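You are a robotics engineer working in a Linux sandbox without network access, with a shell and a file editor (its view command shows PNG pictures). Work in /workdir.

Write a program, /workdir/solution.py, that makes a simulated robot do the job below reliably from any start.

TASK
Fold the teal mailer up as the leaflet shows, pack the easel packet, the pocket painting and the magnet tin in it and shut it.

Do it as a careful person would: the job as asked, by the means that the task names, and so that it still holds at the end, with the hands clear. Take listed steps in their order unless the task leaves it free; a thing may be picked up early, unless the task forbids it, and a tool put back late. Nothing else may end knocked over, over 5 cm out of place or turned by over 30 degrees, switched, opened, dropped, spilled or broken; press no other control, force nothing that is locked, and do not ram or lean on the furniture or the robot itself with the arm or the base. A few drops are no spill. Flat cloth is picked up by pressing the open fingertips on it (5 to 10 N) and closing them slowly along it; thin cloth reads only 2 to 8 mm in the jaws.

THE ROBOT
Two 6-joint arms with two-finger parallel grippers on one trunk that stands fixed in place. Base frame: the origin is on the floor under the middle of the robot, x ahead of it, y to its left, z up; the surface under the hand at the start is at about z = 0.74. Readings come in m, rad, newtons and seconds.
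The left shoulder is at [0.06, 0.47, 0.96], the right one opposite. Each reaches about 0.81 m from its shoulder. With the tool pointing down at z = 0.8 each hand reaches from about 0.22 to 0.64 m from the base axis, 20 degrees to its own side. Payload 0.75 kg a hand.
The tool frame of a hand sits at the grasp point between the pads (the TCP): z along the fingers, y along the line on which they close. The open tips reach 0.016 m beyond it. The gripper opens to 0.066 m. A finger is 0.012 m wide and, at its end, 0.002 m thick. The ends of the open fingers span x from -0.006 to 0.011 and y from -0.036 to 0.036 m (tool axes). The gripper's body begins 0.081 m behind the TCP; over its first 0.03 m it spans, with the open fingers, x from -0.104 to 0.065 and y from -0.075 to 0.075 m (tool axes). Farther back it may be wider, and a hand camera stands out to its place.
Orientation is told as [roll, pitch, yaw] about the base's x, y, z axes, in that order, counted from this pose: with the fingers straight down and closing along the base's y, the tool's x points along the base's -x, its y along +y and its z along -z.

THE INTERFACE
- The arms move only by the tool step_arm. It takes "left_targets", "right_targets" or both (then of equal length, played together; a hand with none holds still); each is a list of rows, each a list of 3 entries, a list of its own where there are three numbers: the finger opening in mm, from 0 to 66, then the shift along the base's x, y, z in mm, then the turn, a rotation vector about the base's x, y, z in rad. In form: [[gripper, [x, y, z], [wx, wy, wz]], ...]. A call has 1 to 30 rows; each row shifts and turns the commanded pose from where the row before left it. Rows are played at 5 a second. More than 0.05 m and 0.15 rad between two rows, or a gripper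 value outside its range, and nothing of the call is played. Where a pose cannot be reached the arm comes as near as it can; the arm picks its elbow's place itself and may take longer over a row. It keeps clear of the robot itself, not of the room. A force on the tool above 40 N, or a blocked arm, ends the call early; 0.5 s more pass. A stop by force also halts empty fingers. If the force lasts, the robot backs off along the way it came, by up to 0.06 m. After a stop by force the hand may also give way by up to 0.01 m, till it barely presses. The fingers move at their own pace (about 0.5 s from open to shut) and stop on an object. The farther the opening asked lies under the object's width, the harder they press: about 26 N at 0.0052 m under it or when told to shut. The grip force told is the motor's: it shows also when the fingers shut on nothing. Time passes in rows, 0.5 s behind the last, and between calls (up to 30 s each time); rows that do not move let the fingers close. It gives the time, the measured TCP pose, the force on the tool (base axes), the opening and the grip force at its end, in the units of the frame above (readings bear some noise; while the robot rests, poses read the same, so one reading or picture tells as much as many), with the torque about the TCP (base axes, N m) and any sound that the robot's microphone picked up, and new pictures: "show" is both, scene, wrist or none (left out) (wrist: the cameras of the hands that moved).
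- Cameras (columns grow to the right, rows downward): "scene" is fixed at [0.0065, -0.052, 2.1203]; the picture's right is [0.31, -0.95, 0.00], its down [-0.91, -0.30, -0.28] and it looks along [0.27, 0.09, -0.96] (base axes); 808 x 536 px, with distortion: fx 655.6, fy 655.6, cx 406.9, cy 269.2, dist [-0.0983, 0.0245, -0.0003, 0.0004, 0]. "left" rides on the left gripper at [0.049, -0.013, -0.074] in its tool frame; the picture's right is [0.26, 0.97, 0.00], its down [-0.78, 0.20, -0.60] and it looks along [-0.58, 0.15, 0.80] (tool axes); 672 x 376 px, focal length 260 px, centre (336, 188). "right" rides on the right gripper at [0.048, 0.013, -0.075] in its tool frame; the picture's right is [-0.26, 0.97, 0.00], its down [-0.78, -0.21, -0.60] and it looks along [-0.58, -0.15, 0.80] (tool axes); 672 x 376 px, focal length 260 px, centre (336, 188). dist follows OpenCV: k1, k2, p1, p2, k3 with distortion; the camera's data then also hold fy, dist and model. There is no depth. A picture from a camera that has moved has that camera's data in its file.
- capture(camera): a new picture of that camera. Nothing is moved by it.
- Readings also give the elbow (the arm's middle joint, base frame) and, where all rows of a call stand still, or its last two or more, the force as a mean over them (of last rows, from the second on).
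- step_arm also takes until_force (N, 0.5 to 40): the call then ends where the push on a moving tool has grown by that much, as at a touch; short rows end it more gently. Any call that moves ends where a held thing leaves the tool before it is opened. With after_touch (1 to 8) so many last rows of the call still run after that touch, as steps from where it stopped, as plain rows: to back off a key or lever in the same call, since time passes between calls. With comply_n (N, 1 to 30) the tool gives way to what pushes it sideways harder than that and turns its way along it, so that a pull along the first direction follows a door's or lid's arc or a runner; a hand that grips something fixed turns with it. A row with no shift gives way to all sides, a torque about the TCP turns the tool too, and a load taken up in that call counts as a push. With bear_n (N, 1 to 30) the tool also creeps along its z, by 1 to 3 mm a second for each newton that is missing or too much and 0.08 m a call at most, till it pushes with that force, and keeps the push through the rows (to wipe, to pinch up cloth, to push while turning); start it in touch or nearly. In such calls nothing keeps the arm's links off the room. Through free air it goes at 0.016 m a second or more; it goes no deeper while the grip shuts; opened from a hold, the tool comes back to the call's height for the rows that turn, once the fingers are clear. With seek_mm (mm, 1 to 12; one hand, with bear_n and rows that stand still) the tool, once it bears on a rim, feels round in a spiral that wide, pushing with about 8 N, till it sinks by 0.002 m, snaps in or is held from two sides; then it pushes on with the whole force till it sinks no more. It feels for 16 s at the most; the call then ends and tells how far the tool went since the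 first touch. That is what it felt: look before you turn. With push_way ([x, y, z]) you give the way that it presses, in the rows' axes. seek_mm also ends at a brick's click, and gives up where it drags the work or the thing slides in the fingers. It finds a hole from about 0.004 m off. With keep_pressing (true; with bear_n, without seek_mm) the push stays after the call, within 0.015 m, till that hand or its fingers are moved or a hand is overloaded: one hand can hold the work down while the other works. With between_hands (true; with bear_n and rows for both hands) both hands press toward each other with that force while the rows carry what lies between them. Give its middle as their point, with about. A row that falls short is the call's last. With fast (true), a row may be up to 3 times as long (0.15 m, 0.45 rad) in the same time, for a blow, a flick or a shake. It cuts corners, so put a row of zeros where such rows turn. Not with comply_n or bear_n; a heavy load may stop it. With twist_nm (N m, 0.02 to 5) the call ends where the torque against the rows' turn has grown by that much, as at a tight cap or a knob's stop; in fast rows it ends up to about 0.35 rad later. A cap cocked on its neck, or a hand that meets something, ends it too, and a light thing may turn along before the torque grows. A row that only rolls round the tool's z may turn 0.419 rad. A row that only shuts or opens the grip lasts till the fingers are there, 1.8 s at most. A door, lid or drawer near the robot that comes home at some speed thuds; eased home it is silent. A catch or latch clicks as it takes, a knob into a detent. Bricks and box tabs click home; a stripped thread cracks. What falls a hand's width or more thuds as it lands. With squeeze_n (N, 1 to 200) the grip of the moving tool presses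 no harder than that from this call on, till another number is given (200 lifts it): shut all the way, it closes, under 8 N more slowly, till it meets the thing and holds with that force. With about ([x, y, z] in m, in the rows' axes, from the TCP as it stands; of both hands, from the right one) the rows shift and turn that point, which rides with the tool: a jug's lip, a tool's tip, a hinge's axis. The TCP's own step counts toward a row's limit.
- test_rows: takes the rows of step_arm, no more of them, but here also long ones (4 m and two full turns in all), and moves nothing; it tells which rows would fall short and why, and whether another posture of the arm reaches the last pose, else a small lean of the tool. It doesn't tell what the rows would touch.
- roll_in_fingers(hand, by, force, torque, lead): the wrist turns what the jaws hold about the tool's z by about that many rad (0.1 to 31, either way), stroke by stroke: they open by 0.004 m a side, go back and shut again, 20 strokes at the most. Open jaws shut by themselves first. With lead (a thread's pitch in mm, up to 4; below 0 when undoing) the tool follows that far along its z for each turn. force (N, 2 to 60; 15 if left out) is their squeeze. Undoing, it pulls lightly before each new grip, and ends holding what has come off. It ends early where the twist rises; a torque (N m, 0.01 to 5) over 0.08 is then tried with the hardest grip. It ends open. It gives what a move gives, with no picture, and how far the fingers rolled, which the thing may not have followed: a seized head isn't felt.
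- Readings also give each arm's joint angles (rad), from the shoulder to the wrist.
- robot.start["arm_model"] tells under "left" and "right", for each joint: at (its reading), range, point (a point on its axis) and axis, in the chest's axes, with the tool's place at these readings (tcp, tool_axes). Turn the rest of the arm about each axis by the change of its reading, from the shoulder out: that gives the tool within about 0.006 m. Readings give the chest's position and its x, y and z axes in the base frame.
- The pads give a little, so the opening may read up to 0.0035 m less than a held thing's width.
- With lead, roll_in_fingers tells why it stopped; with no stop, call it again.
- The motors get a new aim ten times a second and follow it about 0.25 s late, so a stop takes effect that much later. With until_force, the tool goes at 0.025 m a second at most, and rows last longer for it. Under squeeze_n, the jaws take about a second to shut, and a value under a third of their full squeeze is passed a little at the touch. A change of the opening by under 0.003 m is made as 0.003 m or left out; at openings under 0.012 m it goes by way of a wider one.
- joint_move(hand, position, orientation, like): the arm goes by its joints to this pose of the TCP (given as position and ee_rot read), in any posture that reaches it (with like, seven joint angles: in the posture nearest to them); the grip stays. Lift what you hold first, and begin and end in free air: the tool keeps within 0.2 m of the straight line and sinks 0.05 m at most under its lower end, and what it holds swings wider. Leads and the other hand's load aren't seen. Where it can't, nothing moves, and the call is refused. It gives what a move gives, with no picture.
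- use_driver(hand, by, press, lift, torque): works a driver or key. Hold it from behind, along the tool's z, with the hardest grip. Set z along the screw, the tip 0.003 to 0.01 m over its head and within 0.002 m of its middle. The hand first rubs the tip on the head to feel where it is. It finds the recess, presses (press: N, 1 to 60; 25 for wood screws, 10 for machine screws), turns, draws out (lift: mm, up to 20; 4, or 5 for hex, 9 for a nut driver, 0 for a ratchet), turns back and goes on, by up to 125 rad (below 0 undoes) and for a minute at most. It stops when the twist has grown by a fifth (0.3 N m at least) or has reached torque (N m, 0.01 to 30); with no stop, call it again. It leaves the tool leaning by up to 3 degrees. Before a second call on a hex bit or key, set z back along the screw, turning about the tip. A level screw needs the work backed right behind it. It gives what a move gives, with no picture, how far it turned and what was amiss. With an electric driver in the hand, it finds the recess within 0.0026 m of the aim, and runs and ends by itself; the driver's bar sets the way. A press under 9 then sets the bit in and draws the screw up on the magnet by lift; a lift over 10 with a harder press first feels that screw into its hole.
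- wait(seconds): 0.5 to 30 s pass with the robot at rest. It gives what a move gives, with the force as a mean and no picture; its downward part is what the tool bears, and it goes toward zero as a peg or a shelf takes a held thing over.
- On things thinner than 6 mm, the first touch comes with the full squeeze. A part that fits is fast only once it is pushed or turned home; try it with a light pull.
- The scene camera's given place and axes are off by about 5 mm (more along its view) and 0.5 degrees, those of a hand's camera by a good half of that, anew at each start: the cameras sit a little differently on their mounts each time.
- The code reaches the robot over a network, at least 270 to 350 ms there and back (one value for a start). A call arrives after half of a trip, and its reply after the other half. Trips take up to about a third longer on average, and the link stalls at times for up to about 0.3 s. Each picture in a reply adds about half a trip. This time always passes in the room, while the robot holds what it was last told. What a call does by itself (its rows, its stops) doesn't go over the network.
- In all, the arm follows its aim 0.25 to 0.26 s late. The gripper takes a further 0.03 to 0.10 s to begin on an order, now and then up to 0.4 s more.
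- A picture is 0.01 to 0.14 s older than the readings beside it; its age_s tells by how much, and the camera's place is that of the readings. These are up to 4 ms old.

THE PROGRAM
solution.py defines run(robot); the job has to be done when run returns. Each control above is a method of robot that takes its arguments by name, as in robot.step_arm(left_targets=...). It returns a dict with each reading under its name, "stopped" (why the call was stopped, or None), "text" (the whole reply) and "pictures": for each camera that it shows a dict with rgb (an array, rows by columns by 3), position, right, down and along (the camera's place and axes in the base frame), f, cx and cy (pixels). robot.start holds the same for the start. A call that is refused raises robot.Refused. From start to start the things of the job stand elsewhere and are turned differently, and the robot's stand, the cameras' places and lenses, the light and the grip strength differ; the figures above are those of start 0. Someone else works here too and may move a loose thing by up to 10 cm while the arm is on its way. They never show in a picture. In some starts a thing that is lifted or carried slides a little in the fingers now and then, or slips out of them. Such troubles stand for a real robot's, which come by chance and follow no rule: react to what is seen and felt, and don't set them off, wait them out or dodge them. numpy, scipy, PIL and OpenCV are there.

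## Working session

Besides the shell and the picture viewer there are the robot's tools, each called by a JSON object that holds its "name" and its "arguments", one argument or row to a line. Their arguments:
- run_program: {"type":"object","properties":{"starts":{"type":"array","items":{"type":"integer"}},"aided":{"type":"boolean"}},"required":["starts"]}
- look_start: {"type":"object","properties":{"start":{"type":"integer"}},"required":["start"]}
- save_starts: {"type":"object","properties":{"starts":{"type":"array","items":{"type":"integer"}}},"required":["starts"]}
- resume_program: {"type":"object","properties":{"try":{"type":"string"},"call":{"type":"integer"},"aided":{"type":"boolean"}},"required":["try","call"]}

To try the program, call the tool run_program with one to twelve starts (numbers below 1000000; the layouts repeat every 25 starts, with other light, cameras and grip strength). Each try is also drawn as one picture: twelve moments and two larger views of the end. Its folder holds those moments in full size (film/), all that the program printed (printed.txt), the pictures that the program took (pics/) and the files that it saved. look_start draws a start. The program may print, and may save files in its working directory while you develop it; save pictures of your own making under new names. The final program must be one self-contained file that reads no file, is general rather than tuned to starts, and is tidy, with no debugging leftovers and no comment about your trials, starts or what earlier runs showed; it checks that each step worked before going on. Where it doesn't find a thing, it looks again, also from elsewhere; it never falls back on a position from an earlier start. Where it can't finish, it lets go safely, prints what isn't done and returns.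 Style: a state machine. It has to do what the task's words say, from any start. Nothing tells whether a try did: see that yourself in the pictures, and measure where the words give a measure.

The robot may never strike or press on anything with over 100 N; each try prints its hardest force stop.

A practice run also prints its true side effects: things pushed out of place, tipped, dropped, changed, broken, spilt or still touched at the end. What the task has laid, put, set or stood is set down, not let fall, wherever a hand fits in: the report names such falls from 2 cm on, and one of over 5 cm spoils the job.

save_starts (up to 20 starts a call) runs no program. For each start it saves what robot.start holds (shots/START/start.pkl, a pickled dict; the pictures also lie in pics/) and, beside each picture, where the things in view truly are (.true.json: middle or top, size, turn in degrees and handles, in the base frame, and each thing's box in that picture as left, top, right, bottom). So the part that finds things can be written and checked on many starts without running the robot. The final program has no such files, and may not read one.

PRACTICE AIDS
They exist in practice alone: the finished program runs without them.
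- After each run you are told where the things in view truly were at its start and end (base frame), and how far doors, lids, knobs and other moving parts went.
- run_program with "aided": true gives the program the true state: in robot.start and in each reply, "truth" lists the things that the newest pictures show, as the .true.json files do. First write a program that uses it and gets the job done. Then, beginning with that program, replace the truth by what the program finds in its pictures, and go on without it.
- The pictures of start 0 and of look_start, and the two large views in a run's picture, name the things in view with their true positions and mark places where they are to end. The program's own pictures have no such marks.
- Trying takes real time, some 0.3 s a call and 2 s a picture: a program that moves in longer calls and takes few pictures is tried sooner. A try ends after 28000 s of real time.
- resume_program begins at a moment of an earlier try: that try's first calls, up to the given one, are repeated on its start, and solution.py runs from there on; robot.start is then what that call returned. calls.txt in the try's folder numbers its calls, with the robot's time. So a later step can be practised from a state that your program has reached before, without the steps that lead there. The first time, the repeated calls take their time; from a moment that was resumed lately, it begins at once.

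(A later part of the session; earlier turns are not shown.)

```bash
cd /workdir && cat src/g_job.py; cat build.py; cat e.py; cat s.sh g.sh df.sh
```

```text
# --------------------------------------------------------------------- job

PARK = Way((330, -300, 960), tool(45, 5), OPEN, TCP)
OVERVIEW = Way((-70, -175, 200), tool(0, 15, 0), OPEN)
SURVEY = [((300, -150, 900), tool(-10, 15)), ((370, -140, 850), tool(20, 45)), ((320, -220, 855), tool(75, 0, -10)),
          ((420, -90, 870), tool(95, 25, 15)), ((480, -230, 915), tool(125, 20)), ((400, -130, 885), tool(175, 25, -10))]
LOOKOUTS = [(280, -300, 975, 0), (430, -300, 975, 0), (350, -430, 940, -30), (500, -380, 940, 0), (400, -260, 950, 40),
            (330, -300, 950, 170), (260, -200, 950, 60)]
FAR, NEAR = frame(origin=(405, 0, BOARD_Z)), frame(origin=(360, -10, BOARD_Z))
TRIES = 4


class Job:
    """The states of the job. Each does what is still missing of its step, or raises Trouble."""

    def __init__(self, robot):
        self.rig, self.mailer = Rig(robot), Mailer()
        self.left, self.right = (Hand(self.rig, self.mailer, side) for side in (LEFT, RIGHT))
        self.board, self.places, self.packed, self.troubles = None, {}, 0, 0

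    # ---- helpers

    def hand_for(self, pose):
        return self.left if (inverse(self.mailer.pose) @ pose)[1, 3] > 0 else self.right

    def nearer_hand(self):
        return self.left if self.mailer.pose[1, 3] > 0 else self.right

    def middle(self):
        """The place between the arms to which the blank can go while it is flat."""
        return frame(origin=(min(self.board[0, 3] - 58, 345), 0, BOARD_Z))

    def others(self, thing):
        return np.concatenate([np.zeros((0, 2))] + [outline_of(other, self.places[other.name])
                                                    for other in THINGS[self.packed:] if other is not thing])

    def bring(self, goal, hand, within=14.0):
        """Slide the mailer to a pose, by a back ear or by a finished side wall."""
        for _ in range(2):
            if offset(goal, self.mailer.pose) < within:
                return
            self.rig.move({-hand.side: [placed(moved(READY, (0, -70, 0)), -hand.side, goal)]})
            if self.mailer.locked:
                hold_wall(hand, 0)
                hand.drag(ON_WALL, goal)
                leave_wall(hand)
                hand.look(BESIDE)
            else:
                slide_by_ear(hand, goal)
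                hand.withdraw()
        check(offset(goal, self.mailer.pose) < within + 12, "the mailer did not slide to its place")

    def find_things(self):
        """Look over the board from one place after another till all things that are still to pack are found."""
        self.places = {}
        for x, y, z, yaw in np.roll(LOOKOUTS, -self.troubles, axis=0):
            ways = {}
            for hand in (self.left, self.right):
                place, straight = hand.local(frame(origin=(x, -hand.side * y, z)))
                ways[hand.side] = [placed(way, hand.side, self.mailer.pose) for way in hand.via(Way(place, tool(yaw + straight), OPEN))]
            self.rig.move(ways, 45, "wrist")
            for thing in THINGS[self.packed:]:
                if thing.name not in self.places:
                    score, pose = max((find_thing(thing, hand.view(), frame(origin=(500, 300 * hand.side, BOARD_Z + THICK)), 280)
                                       for hand in (self.left, self.right)), key=lambda found: found[0])
                    if score > thing.sure:
                        self.places[thing.name] = pose
            if len(self.places) + self.packed == len(THINGS):
                return
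        raise Trouble("not all things are to be seen")

    # ---- states

    def survey(self):
        """find the flat mailer"""
        sightings, pose = [], None
        for side in NAME:
            way = placed(PARK, side)
            self.rig.jump(side, frame(way.turn, way.place))
        for hand in (self.left, self.right):
            for place, turn in SURVEY:
                shift = np.zeros(3) if pose is None else (pose[:3, 3] - [335, 0, BOARD_Z]) * 0.4
                self.rig.move({hand.side: [placed(Way(place, turn, OPEN, TCP), hand.side, frame(origin=shift))]}, 45, "wrist")
                guess = search_blank(hand.view())
                fit = None if guess is None else fit_blank(hand.view(), guess)
                if fit:
                    pose = guess
                    sightings.append((hand.view(), *fit))
            self.rig.move({hand.side: [placed(PARK, hand.side)]}, 45)
            check(sum(view.arm is hand.arm for view, _, _ in sightings) >= 4, "the flat mailer is not to be seen")
        pose, miss = calibrate(sightings, pose)
        check(miss < 12, "the views of the flat mailer do not agree")
        self.mailer.pose, self.board = pose, pose @ frame(origin=(80, 0, 0))

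    def clear_space(self):
        """make room for the folding"""
        for _ in range(len(THINGS) + 2):
            self.find_things()
            space = Space([self.mailer.pose, *([self.middle()] if self.right.angle("back") < 15 else []), FAR, NEAR])
            blocking = [thing for thing in THINGS if space.distance(outline_of(thing, self.places[thing.name])) < 8]
            if not blocking:
                return
            thing = max(blocking, key=lambda thing: abs(self.places[thing.name][1, 3]))
            pose = self.places[thing.name]
            hand, others = self.hand_for(pose), self.others(thing)
            set_aside(hand, thing, pose, free_spot(thing, pose, hand.side, space, self.board, others), others)
        raise Trouble("things are still in the way")

    def stand_back_ear(self, hand):
        if hand.angle("back_ear") > 85:
            return
        holder = hand.other
        holder.look(READY)
        hold_in_line(holder)
        if hand.angle("back_ear") < 9:
            lift_back_ear(hand)
        if holder.angle("back_ear") > 30:
            holder.rise(75)
            holder.hold(-12, -50, tool(90, 35), 50, 16)
        hand.look(BY_EAR)
        for last in (155, 163, 168):
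            if hand.angle("back_ear") < 87:
                fold_back_ear(hand, last)
        holder.withdraw()
        check(hand.angle("back_ear") > 80, "a back ear does not stand")

    def fold_back_ears(self):
        """fold the back ears"""
        first = max((self.nearer_hand(), self.nearer_hand().other), key=lambda hand: hand.angle("back_ear") > 30)
        self.stand_back_ear(first)
        self.bring(self.middle(), first, 18)
        self.stand_back_ear(first.other)

    def raise_back_wall(self):
        """raise the back wall"""
        self.left.withdraw()
        for _ in range(3):
            if self.right.angle("back") < 35:
                self.bring(self.middle() if self.right.angle("back") < 15 else NEAR, self.right, 40)
                raise_back(self.right)
        check(self.right.angle("back") > 30, "the back wall does not stay up")

    def raise_front_wall(self):
        """raise the front wall"""
        self.bring(FAR, self.right)
        if self.right.angle("front") < 33:
            self.left.look(READY)
            self.left.hold(3, -30, tool(-90, 15), 60, 18)
            if self.right.angle("front") < 7:
                lift_front(self.right)
            raise_front(self.right)
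            self.left.rise(25)
        self.left.hold(38, -30, tool(-90, 15), 24, 16)
        for last in (148, 154):
            if self.right.angle("front") < 81:
                crease_front(self.right, last)
        self.left.withdraw()
        check(self.right.angle("front") > 74, "the front wall does not stand")

    def fold_front_ears(self):
        """fold the front ears"""
        self.bring(FAR, self.right, 25)
        for hand in (self.left, self.right):
            if hand.angle("front_ear") < 87:
                hand.other.hold(-4, -25, tool(-90, 14), 60, 18)
                hand.look(READY, front=(hand.angle("front"), 4))
                for last in (168, 173):
                    if hand.angle("front_ear") < 87:
                        fold_front_ear(hand, last)
                hand.other.withdraw()
                check(hand.angle("front_ear") > 84, "a front ear does not stay in")

    def raise_right_wall(self):
        """raise the right side wall"""
        self.bring(NEAR, self.left)
        if self.right.angle("outer") < 26:
            self.left.hold(-4, -25, tool(-90, 14), 60, 18)
            self.start_side(self.right)
            self.left.withdraw()

    def start_side(self, hand):
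        if hand.angle("inner") < 8:
            lift_side(hand)
        if hand.angle("outer") < 26:
            raise_side(hand)

    def finish_side(self, hand):
        self.rig.clicks = 0
        roll_side(hand)
        set_tabs(hand)
        press_ridge(hand)

    def lock_right_wall(self):
        """roll the right side wall in"""
        self.bring(NEAR, self.left, 20)
        hold_back(self.left)
        self.right.look(READY)
        right_front(self.right)
        if self.right.angle("back_ear") < 87:
            right_back_ear(self.right)
        self.finish_side(self.right)

    def lock_left_wall(self):
        """raise the left side wall and roll it in"""
        held = self.left.arm.gap_aimed == 0
        if not held:
            self.bring(NEAR, self.right, 25)
        hold_wall(self.right)
        if held:
            self.left.unpinch()
        self.left.look(BESIDE, back=(86, 4), back_ear=(self.left.angle("back_ear"), 8))
        if self.left.angle("back_ear") < 87:
            right_back_ear(self.left)
        self.start_side(self.left)
        self.finish_side(self.left)
        self.mailer.lock(["front", "back"])
        self.left.go(BESIDE)
        leave_wall(self.right)

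    def pack_things(self):
        """pack the magnet tin, the pocket painting and the easel packet"""
        self.right.look(BESIDE)
        self.bring(NEAR, self.right, 25)
        self.find_things()
        for thing in THINGS[self.packed:]:
            pose = self.places[thing.name]
            hand = self.hand_for(pose)
            hand.other.go(*hand.other.via(BESIDE))
            pack(hand, thing, pose, CARD + THICK * self.packed, self.others(thing))
            self.packed += 1

    def fold_lid_parts(self):
        """fold the lid's wings and tuck flap"""
        self.bring(NEAR, self.right, 30)
        for hand in (self.left, self.right):
            flap = hand is self.right and hand.angle("flap") < 50
            if flap or hand.angle("wing") < 82:
                hold_wall(hand.other)
                hand.go(BESIDE, FLANK)
                if flap:
                    fold_flap(hand)
                for last in (155, 163):
                    if hand.angle("wing") < 82:
                        fold_wing(hand, last)
                hand.go(BESIDE)
                leave_wall(hand.other)
                check(hand.angle("wing") > 78, "a wing does not stay in")
        check(self.right.angle("flap") > 45, "the tuck flap does not stay bent")

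    def shut_lid(self):
        """shut the lid"""
        self.bring(NEAR, self.right, 35)
        if self.right.angle("lid") < 70:
            tuck_flap(self.right)
        press_lid(self.right)
        self.look_over(["lid"])
        check(self.right.angle("lid") > 85, "the lid does not stay shut")

    # ---- after trouble

    def let_go(self):
        """Set down what the hands carry, let go of the card and draw the hands clear of it."""
        for hand in (self.left, self.right):
            try:
                hand.back_off()
            except Trouble as trouble:
                print(f"The {hand.arm.name} hand could not draw back: {trouble}.")

    def look_over(self, creases):
        self.rig.move({hand.side: [placed(way, hand.side, self.mailer.pose) for way in hand.via(OVERVIEW)]
                       for hand in (self.left, self.right)}, show="wrist")
        self.mailer.update([self.left.view(), self.right.view()],
                           {crease: (self.mailer.angles[crease], 25) for crease in creases if crease not in self.mailer.locked})

    def recover(self, creases):
        """See anew how everything lies."""
        if self.mailer.pose is not None:
            self.let_go()
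            self.look_over(creases)
            if "back" not in self.mailer.locked:
                self.clear_space()


def both(*parts):
    return [f"{side} {part}" for part in parts for side in NAME.values()]


# Each state, with the creases that it moves.
STATES = [
    (Job.survey, []),
    (Job.clear_space, []),
    (Job.fold_back_ears, both("back ear")),
    (Job.raise_back_wall, ["back", *both("back ear")]),
    (Job.raise_front_wall, ["front", *both("front ear")]),
    (Job.fold_front_ears, ["front", *both("front ear")]),
    (Job.raise_right_wall, ["right outer", "right inner"]),
    (Job.lock_right_wall, ["back", "front", "right outer", "right top", "right inner", *both("back ear")]),
    (Job.lock_left_wall, ["left outer", "left top", "left inner", "left back ear"]),
    (Job.pack_things, ["lid"]),
    (Job.fold_lid_parts, ["lid", "flap", *both("wing")]),
    (Job.shut_lid, ["lid", "flap"]),
]


def work(job, state=0):
    """Go through the states; one that meets trouble is entered again after a fresh look."""
    while state < len(STATES):
        step, creases = STATES[state]
        try:
            if job.troubles:
                job.recover(creases)
            step(job)
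            state, job.troubles = state + 1, 0
        except Trouble as trouble:
            print(f"Trouble in the step '{step.__doc__}': {trouble}.")
            job.troubles += 1
            if job.troubles == TRIES:
                break
    return [step.__doc__ for step, _ in STATES[state:]]


def run(robot):
    job = Job(robot)
    undone = work(job)
    if undone and job.mailer.pose is not None:
        job.let_go()
    print("Not done: " + "; ".join(undone) + "." if undone else "The mailer is folded, packed and shut.")
# build.py exp.py [run_number checkpoint|call]  -> solution.py ;  build.py  -> final
import sys,glob,base64,zlib,pickle
def state(run,ck):
    d=glob.glob(f'runs/{run}*'); assert len(d)==1,d
    if ck.isdigit(): b=[e['state'] for e in pickle.load(open(d[0]+'/log.pkl','rb')) if e['n']==int(ck)][0]
    else: b=open(f'{d[0]}/ck_{ck}.pkl','rb').read()
    print('resume',d[0][5:],'call',pickle.loads(b)['n']); return b
if __name__=='__main__':
    src=''.join(open(f).read() for f in sorted(glob.glob('src/*.py')))
    if len(sys.argv)>1:
        st=base64.b64encode(zlib.compress(state(*sys.argv[2:4]))).decode() if len(sys.argv)>2 else None
        src+=open('dev.py').read()+f'STATE={st!r}\n'+open(sys.argv[1]).read()
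    compile(src,'solution.py','exec'); open('solution.py','w').write(src)
def experiment(job,L,R):
    globals()['TRIES']=3
    print('UNDONE',work(job,0))
#!/bin/bash
# s.sh N : short summary of the last N runs
for d in $(ls -d runs/* | tail -$1); do echo "== $d $(grep -h '^cal' $d/printed.txt | tr '\n' ' ')"; awk '/^[0-9]+ /{n=$1} /^Trouble|^UNDONE|^CRASH|Error|could not|^Not done|^The mailer/{print n, $0}' $d/printed.txt | sed 's/Trouble in the step//' | cut -c1-${2:-130}; done
#!/bin/bash
# g.sh run from to [width]
awk -v a=$2 -v b=$3 '/^[0-9]+ /{n=$1} n>=a&&n<=b' runs/$1/printed.txt | grep -v '^ *\.\?$\|checkpoint' | sed 's/  */ /g; s/ | / /' | awk '{m=""; for(i=1;i<=NF;i++) if($i~/^M\(/){ if($i==last) $i=""; else last=$i}; print}' | cut -c1-${4:-150}
#!/bin/bash
python dry.py "$@" | grep -v 'ro-\?[0-9.]* $' | sed "s/'//g; s/right /r/g; s/left /l/g; s/\. */ /g" | grep -v "ro[-0-9 ]* {\(fing/[a-z ]*: -\?[0-9]*,\? \?\)*}$" | cut -c1-170
```

```bash
cd /workdir && cat src/c_vision.py
```

```text
# ----------------------------------------------------------------- cameras

class View:
    """A picture of a hand's camera, with the arm's state when it was taken."""

    def __init__(self, picture, arm):
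        self.arm, self.q, self.gap = arm, arm.q, arm.gap
        self.rgb, self.f = picture["rgb"], picture["f"]
        self.centre = np.array([picture["cx"], picture["cy"]]) - 0.5
        axes = spin(spin_of(np.array([picture[key] for key in ("right", "down", "along")]).T))
        self.mount = inverse(arm.reading) @ frame(axes, np.array(picture["position"]) * 1000)

    def pose(self, errors=None):
        errors = self.arm.errors if errors is None else errors
        return self.arm.true_pose(self.q, errors) @ self.mount @ nudge(errors[12:])

    def pixels(self, points):
        """The pixels of points that are given in the camera's frame."""
        return points[..., :2] / np.maximum(points[..., 2:], 1.0) * self.f + self.centre

    def smooth(self):
        return cv2.GaussianBlur(self.rgb.astype(np.float32), (0, 0), 0.7)


def sample(image, pixels):
    pixels = np.clip(pixels, -9, 9999).astype(np.float32)
    return cv2.remap(image, pixels[..., 0], pixels[..., 1], cv2.INTER_LINEAR)


def is_teal(rgb):
    red, green, blue = rgb[..., 0], rgb[..., 1], rgb[..., 2]
    return np.minimum(green, blue * 1.25) - red > 0.09 * (red + green + blue + 15)


def is_wood(rgb):
    red, green, blue = rgb[..., 0], rgb[..., 1], rgb[..., 2]
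    return (red - blue > 0.07 * (red + green + blue + 15)) & (red > 55)


def is_bare(rgb):
    """Wood, cut card or anything else that is light and plainly not the mailer's face."""
    return is_wood(rgb) | ((rgb[..., 0] > 120) & (rgb[..., 0] > 0.85 * rgb[..., 1]))


def blank_edges(step=3.0):
    """Points along the flat blank's outline and its outward normals there."""
    points, normals = [], []
    for a, b in zip(BLANK, np.roll(BLANK, -1, 0)):
        length, along = np.linalg.norm(b - a), unit(b - a)
        for distance in np.arange(2.5, length - 2.5, step) if length > 8 else ():
            points.append(a + along * distance)
            normals.append((along[1], -along[0], 0))
    return np.array(points), np.array(normals)


def search_blank(view):
    """Where the flat blank roughly lies in a view, by trying all places and turns."""
    cell, corner = 5.0, np.array([-200.0, -700.0])
    x, y = np.meshgrid(np.arange(240) * cell + corner[0], np.arange(280) * cell + corner[1], indexing="ij")
    rgb = sample(view.smooth(), view.pixels(carry(inverse(view.pose()), np.dstack([x, y, 0 * x + BOARD_Z]))))
    votes = is_teal(rgb).astype(np.float32) - is_wood(rgb)
    best = (0.0, None)
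    for yaw in range(-30, 31, 2):
        shape = np.zeros((131, 131), np.float32)
        outline = BLANK @ rz(yaw)[:2, :2].T / cell + 65
        cv2.fillPoly(shape, [np.round(outline[:, ::-1] * 16).astype(np.int32)], 1.0, shift=4)
        _, score, _, (column, row) = cv2.minMaxLoc(cv2.matchTemplate(votes, shape / shape.sum(), cv2.TM_CCORR))
        if score > best[0]:
            best = (score, frame(rz(yaw), [*(corner + cell * (np.array([row, column]) + 65)), BOARD_Z]))
    return best[1] if best[0] > 0.15 else None


def fit_blank(view, guess):
    """The camera's pose in the flat blank's frame and a weight matrix for it, or None."""
    points, normals = blank_edges()
    image, camera = view.smooth(), inverse(guess) @ view.pose()
    for reach in (20, 14, 8, 4, 3):
        facing = ((camera[:2, 3] - points) * normals[:, :2]).sum(1) > 0
        edge = np.c_[points, np.where(facing, 0, CARD)]
        seen = carry(inverse(camera), edge)
        pixels = view.pixels(seen)
        along = unit(view.pixels(carry(inverse(camera), edge + np.cross([0, 0, 0.1], normals))) - pixels)
        across = np.c_[-along[:, 1], along[:, 0]]
        offsets = np.arange(-reach - 5, reach + 5.1, 0.5)
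        rgb = sample(image, pixels[:, None] + across[:, None] * offsets[:, None])
        teal, wood, slope = is_teal(rgb), is_wood(rgb), np.gradient(rgb[..., 0], axis=1)
        score = slope[:, 10:-10] * (teal[:, :-20] | teal[:, 5:-15]) * (wood[:, 15:-5] & wood[:, 18:-2])
        found = np.flatnonzero((score.max(1) > 3) & (seen[:, 2] > 30))
        if len(found) < 80:
            return None
        near = score[found].argmax(1)[:, None] + np.arange(7, 14)
        weight = np.maximum(slope[found[:, None], near], 0) ** 2
        hits = pixels[found] + across[found] * ((offsets[near] * weight).sum(1) / weight.sum(1))[:, None]

        def misses(six):
            moved = view.pixels(carry(inverse(nudge(six)), seen[found]))
            return np.r_[((moved - hits) * across[found]).sum(1), six * reach * np.repeat([0.01, 0.035], 3)]

        fit = least_squares(misses, np.zeros(6), loss="cauchy", f_scale=max(0.4, reach / 6), max_nfev=15)
        camera = camera @ nudge(fit.x)
    if np.mean(abs(fit.fun) < 0.6) < 0.75:
        return None
    spread = np.linalg.inv(fit.jac.T @ fit.jac) * 0.25 + np.diag(np.repeat([0.3, 0.1], 3) ** 2)
    return camera, np.linalg.cholesky(np.linalg.inv(spread)).T


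FINGER_EDGES = np.array([[(14.1, 14.7, -12.9), (8.3, 2.1, 16.3)], [(7.4, 0, 16), (-1.4, 0, 16)],
                         [(-1.4, 0, 16), (-18.3, 4.7, -30.3)]])


def fit_fingers(views):
    """A function that tells how badly a camera mount error fits the open fingers' outline."""
    view = views[0]
    image = cv2.GaussianBlur(np.percentile([v.rgb[..., 1] for v in views], 80, axis=0).astype(np.float32), (0, 0), 1)
    runs = np.repeat(FINGER_EDGES[:, 1] - FINGER_EDGES[:, 0], 10, 0)
    points = np.repeat(FINGER_EDGES[:, 0], 10, 0) + runs * np.tile(np.linspace(0.1, 0.9, 10), 3)[:, None]
    points = points + [0, view.gap / 2, 0]
    points, runs = np.r_[points, points * [1, -1, 1]], np.r_[runs, runs * [-1, 1, -1]]

    def project(six, what=points):
        return view.pixels(carry(inverse(view.mount @ nudge(six)), what))

    def misses(six):
        return ((project(six) - hits) * across).sum(1)

    shift = np.zeros(3)
    for reach in (25, 16, 8, 4, 3):
        six = np.r_[shift, 0, 0, 0]
        along = unit(project(six, points + runs * 0.01) - project(six))
        across, offsets = np.c_[-along[:, 1], along[:, 0]], np.arange(-reach, reach, 0.25)
        slope = np.gradient(np.log(sample(image, project(six)[:, None] + across[:, None] * offsets[:, None]) + 60), axis=1)
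        hits = project(six) + across * offsets[slope.argmax(1)][:, None]
        shift = least_squares(lambda s: misses(np.r_[s, 0, 0, 0]), shift, loss="cauchy", f_scale=reach / 4).x
    return misses


def calibrate(sightings, pose):
    """Fit both arms' errors and the blank's pose to (view, camera pose, weight) triples."""
    arms = {view.arm.side: view.arm for view, _, _ in sightings}
    fingers = {side: fit_fingers([v for v, _, _ in sightings if v.arm.side == side]) for side in arms}
    spread = np.array([0.7, 0.4, 0.4, 2, 2, 4, 2, 2, 2, 0.25, 0.25, 0.25, 3, 3, 3, 0.25, 0.25, 0.25])

    def unpack(x):
        return pose @ nudge([x[0], x[1], 0, 0, 0, x[2]]), dict(zip(arms, x[3:].reshape(-1, 18) * spread))

    def misses(x):
        blank, errors = unpack(x)
        parts = [share * weight @ nudge_of(inverse(blank @ camera) @ view.pose(errors[view.arm.side]))
                 for share, (view, camera, weight) in zip(trust, sightings)]
        return np.concatenate(parts + [fingers[side](errors[side][12:]) * 0.3 for side in arms] + [x[3:]])

    x, trust = np.zeros(3 + 18 * len(arms)), np.ones(len(sightings))
    for _ in range(3):
        fit = least_squares(misses, x, x_scale=100.0, max_nfev=4)
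        x, off = fit.x, np.linalg.norm(fit.fun[:6 * len(trust)].reshape(-1, 6), axis=1) / trust
        trust = np.minimum(1.0, 6.0 / off)
    blank, errors = unpack(x)
    for side, arm in arms.items():
        arm.errors = errors[side]
    return blank, np.median(off)


# ------------------------------------------------- tracking the folded card

def map_panels():
    """An image of the flat blank, 2 pixels a mm, that holds each panel's number."""
    image = np.full((1300, 1300), -1, np.float32)
    for index, panel in enumerate(PANELS.values()):
        cv2.fillPoly(image, [np.round((panel.outline * 2 + 650) * 16).astype(np.int32)], index, shift=4)
    return image


def trace_rims(step=4.0):
    """Points round each panel: its number, the point, the outward normal and whether the card is cut there."""
    rims = []
    for index, (name, panel) in enumerate(PANELS.items()):
        joined = [i for i, other in enumerate(PANELS) if other == panel.parent or PANELS[other].parent == name]
        for a, b in zip(panel.outline, np.roll(panel.outline, -1, 0)):
            length, along = np.linalg.norm(b - a), unit(b - a)
            for distance in np.arange(2.5, length - 2, step):
                point, normal = a + along * distance, np.array([along[1], -along[0]])
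                column, row = ((point + normal) * 2 + 650.5).astype(int)
                cut = PANEL_MAP[row, column] not in joined
                rims.append((index, [*(point + normal * (0 if cut else 1)), 0], [*normal, 0], cut))
    return [np.array(column) for column in zip(*rims)]


def hangs_on(name, other):
    return name is not None and (name == other or hangs_on(PANELS[name].parent, other))


PANEL_MAP = map_panels()
RIMS = trace_rims()
CREASES = list(PANELS)[1:]
LID = list(PANELS).index("lid")
CORNERS = [np.array(column) for column in zip(*[(index, (*corner, CARD / 2, 1)) for index, panel in enumerate(PANELS.values())
                                                for corner in panel.outline])]
MOVED_BY = np.array([[hangs_on(name, crease) for crease in CREASES] for name in PANELS])


class Sight:
    """Compares a view with the mailer's model."""

    def __init__(self, view):
        self.view, self.camera, self.image = view, view.pose(), view.smooth()
        self.votes = is_teal(self.image).astype(np.float32) - is_bare(self.image)
        self.plain = abs(cv2.blur(self.votes, (5, 5))) > 0.9

    def pixels(self, points):
        return self.view.pixels(carry(inverse(self.camera), points))

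    def first_card(self, poses, points):
        """How far beyond each point the ray to it first meets a panel."""
        eye = self.camera[:3, 3]
        starts = np.einsum("pj,pjk->pk", eye - poses[:, :3, 3], poses[:, :3, :3])[:, None]
        rays = unit(points - eye) @ poses[:, :3, :3]
        reach = (CARD * (starts[..., 2] > 0) - starts[..., 2]) / (rays[..., 2] + 1e-9)
        met = (starts + rays * reach[..., None])[..., :2] * 2 + 650.5
        column, row = np.moveaxis(np.clip(met, 0, 1299).astype(int), -1, 0)
        inside = (PANEL_MAP[row, column] == np.arange(len(poses))[:, None]) & (reach > 0)
        return np.where(inside, reach, np.inf).min(0) - np.linalg.norm(points - eye, axis=1)

    def edges(self, poses, reach):
        """The rim points where teal should end: panel, point, direction across and offset found (or nan)."""
        index, points, normals, cut = (np.concatenate([column, column]) for column in RIMS)
        turns, face = poses[index, :3, :3], np.repeat([1, -1], len(index) // 2)[:, None]
        points = np.einsum("nij,nj->ni", turns, points + (face > 0) * [0, 0, CARD]) + poses[index, :3, 3]
        normals, faces = np.einsum("nij,nj->ni", turns, normals), turns[:, :, 2] * face
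        sight, runs, pixels = unit(self.camera[:3, 3] - points), np.cross(faces, normals), self.pixels(points)
        strip = cut & ((sight * normals).sum(1) > 0.45)
        keep = np.flatnonzero((strip | ((sight * faces).sum(1) > 0)) & (abs(pixels - self.view.centre) < self.view.centre - 4).all(1))
        outward = 4 * unit(np.cross(runs, sight))[keep]
        keep = keep[(self.first_card(poses, points[keep]) > -2) & np.isfinite(self.first_card(poses, points[keep] - outward))
                    & (strip[keep] | np.isinf(self.first_card(poses, points[keep] + outward)))]
        if not len(keep):
            return index[keep], points[keep], pixels[keep], np.zeros(0)
        along = unit(self.pixels(points + 0.1 * runs) - pixels)[keep]
        across = np.c_[-along[:, 1], along[:, 0]]
        return index[keep], points[keep], across, teal_ends(self.image, pixels[keep], across, reach)

    def cover(self, poses, shrink=1):
        """How well the panels cover what is teal and leave the wood free; the lid's outside may have any colour."""
        votes = self.votes[::shrink, ::shrink]
        shape = np.zeros(votes.shape, np.uint8)
        corners = self.pixels(np.einsum("nij,nj->ni", poses[CORNERS[0], :3], CORNERS[1])) / shrink
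        outlines = np.split(np.clip(corners, -9999, 9999).round().astype(np.int32), np.flatnonzero(np.diff(CORNERS[0])) + 1)
        for outline in outlines:
            cv2.fillPoly(shape, [outline], 1)
        if (self.camera[:3, 3] - poses[LID, :3, 3]) @ poses[LID, :3, 2] < 0:
            cv2.fillPoly(shape, [outlines[LID]], 2)
        return (votes[shape == 1].sum() + (votes[shape == 2] > 0).sum()) * shrink ** 2

    def tally(self, poses):
        """How many stretches of the panels' edges are found, and how many are plainly missing."""
        _, points, _, offsets = self.edges(poses, 3)
        cells, found = self.pixels(points).astype(int), np.isfinite(offsets)
        missing = ~found & self.plain[cells[:, 1], cells[:, 0]]
        return [len(np.unique(cells[which] // 5 @ [1, 1000])) for which in (found, missing)]

    def score(self, poses):
        found, missing = self.tally(poses)
        return self.cover(poses) / 30 + found - missing

    def misfit(self, poses):
        """The share of the mailer's contour that is plainly not within 7 mm of where it should be."""
        index, points, normals, _ = RIMS
        points = np.einsum("nij,nj->ni", poses[index, :3, :3], points) + poses[index, :3, 3]
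        runs = np.einsum("nij,nj->ni", poses[index, :3, :3], np.cross([0, 0, 1], normals))
        aside = 7 * unit(np.cross(runs, self.camera[:3, 3] - points))
        pairs = np.array([points + aside, points - aside])
        card = np.array([np.isfinite(self.first_card(poses, half)) for half in pairs])
        seen = sample(self.votes * self.plain, self.pixels(pairs))
        agrees = (seen * np.where(card, 1, -1))[:, card[0] != card[1]]
        wrong, right = (agrees.min(0) < -0.9).sum(), (agrees.min(0) > 0.9).sum()
        return (wrong + 1) / (wrong + right + 1)

    def equations(self, poses, reach):
        """The edges' offsets, and how they change with the mailer's x, y, yaw and crease angles."""
        index, points, across, offsets = self.edges(poses, reach)
        found = np.isfinite(offsets)
        index, points, across = index[found], points[found], across[found]
        moves = [np.tile(axis, (len(points), 1)) for axis in poses[0, :3, :2].T]
        moves.append(np.radians(np.cross([0, 0, 1], points - poses[0, :3, 3])))
        for k, (pose, crease) in enumerate(zip(poses[1:], CREASES)):
            axis, pivot = pose[:3, :2] @ PANELS[crease].axis, carry(pose, [*PANELS[crease].pivot, CARD / 2])
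            moves.append(np.radians(np.cross(axis, points - pivot)) * MOVED_BY[index, k, None])
        return ((self.pixels(points + 0.1 * np.array(moves)) - self.pixels(points)) * across).sum(2).T * 10, offsets[found]


def teal_ends(image, pixels, across, reach):
    """How far from each pixel teal turns into wood or cut card, or nan."""
    offsets = np.arange(-reach - 3, reach + 3.1, 0.5)
    rgb = sample(image, pixels[:, None] + across[:, None] * offsets[:, None])
    slope = np.gradient(rgb[..., 0] - 0.35 * rgb[..., 1], axis=1)
    teal, bare = is_teal(rgb), is_bare(rgb)
    score = slope[:, 6:-6] * (teal[:, :-12] | teal[:, 2:-10]) * (bare[:, 8:-4] | bare[:, 11:-1])
    near = score.argmax(1)[:, None] + np.arange(3, 10)
    weight = np.maximum(np.take_along_axis(slope, near, 1), 1e-3) ** 2
    return np.where(score.max(1) > 2, (offsets[near] * weight).sum(1) / weight.sum(1), np.nan)


def stacked(pose, angles):
    return np.array(list(panel_poses(pose, angles).values()))


def track(sights, pose, angles, doubt):
    """Fit the mailer's pose and crease angles; doubt holds how far off "pose" (mm) and each crease may be."""
    spread = np.array([doubt["pose"], doubt["pose"], doubt["pose"] / 3] + [doubt[crease] for crease in CREASES])

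    def state(change):
        return (pose @ nudge([*change[:2], 0, 0, 0, change[2]]),
                {crease: angles[crease] + step for crease, step in zip(CREASES, change[3:])})

    def merit(change):
        return sum(sight.score(stacked(*state(change))) for sight in sights) - 2 * ((change / spread) ** 2).sum()

    def refined(change):
        for reach in (8, 5, 3):
            poses = stacked(*state(change))
            jac, offsets = map(np.concatenate, zip(*[sight.equations(poses, reach) for sight in sights]))
            step = np.zeros(len(change))
            for _ in range(5):
                weighted = jac.T * 0.2 / (1 + ((offsets - jac @ step) / (reach / 3)) ** 2)
                step = np.linalg.solve(weighted @ jac + np.diag(spread ** -2.0), weighted @ offsets - change / spread ** 2)
            change = change + step
        return change

    best, strides = np.zeros(len(spread)), np.repeat([1.5, 0.5, 2.5], [2, 1, len(CREASES)])
    for scale in (2.5, 1.0):
        for k in np.flatnonzero(spread > 2 * strides):
            count = int(scale * spread[k] / strides[k])
            best = max(best + np.outer(np.arange(-count, count + 1) * strides[k], np.eye(len(best))[k]), key=merit)
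        finer = refined(best)
        best = finer if merit(finer) > merit(best) - 20 else best
    return state(best)


def search_mailer(sights, pose, angles):
    """Where the mailer stands if it has been moved, by trying all places and turns round its last pose."""
    shape = stacked(np.eye(4), angles)
    for reach, stride, shrink in ((126, 18, 6), (18, 6, 3), (6, 3, 2)):
        shifts = np.arange(-reach, reach + 1, stride)
        trials = [pose @ frame(rz(yaw), (x, y, 0)) for yaw in shifts[abs(shifts) < 99] / 2 for x in shifts for y in shifts]
        pose = max(trials, key=lambda trial: sum(sight.cover(trial @ shape, shrink) for sight in sights))
    return pose
```

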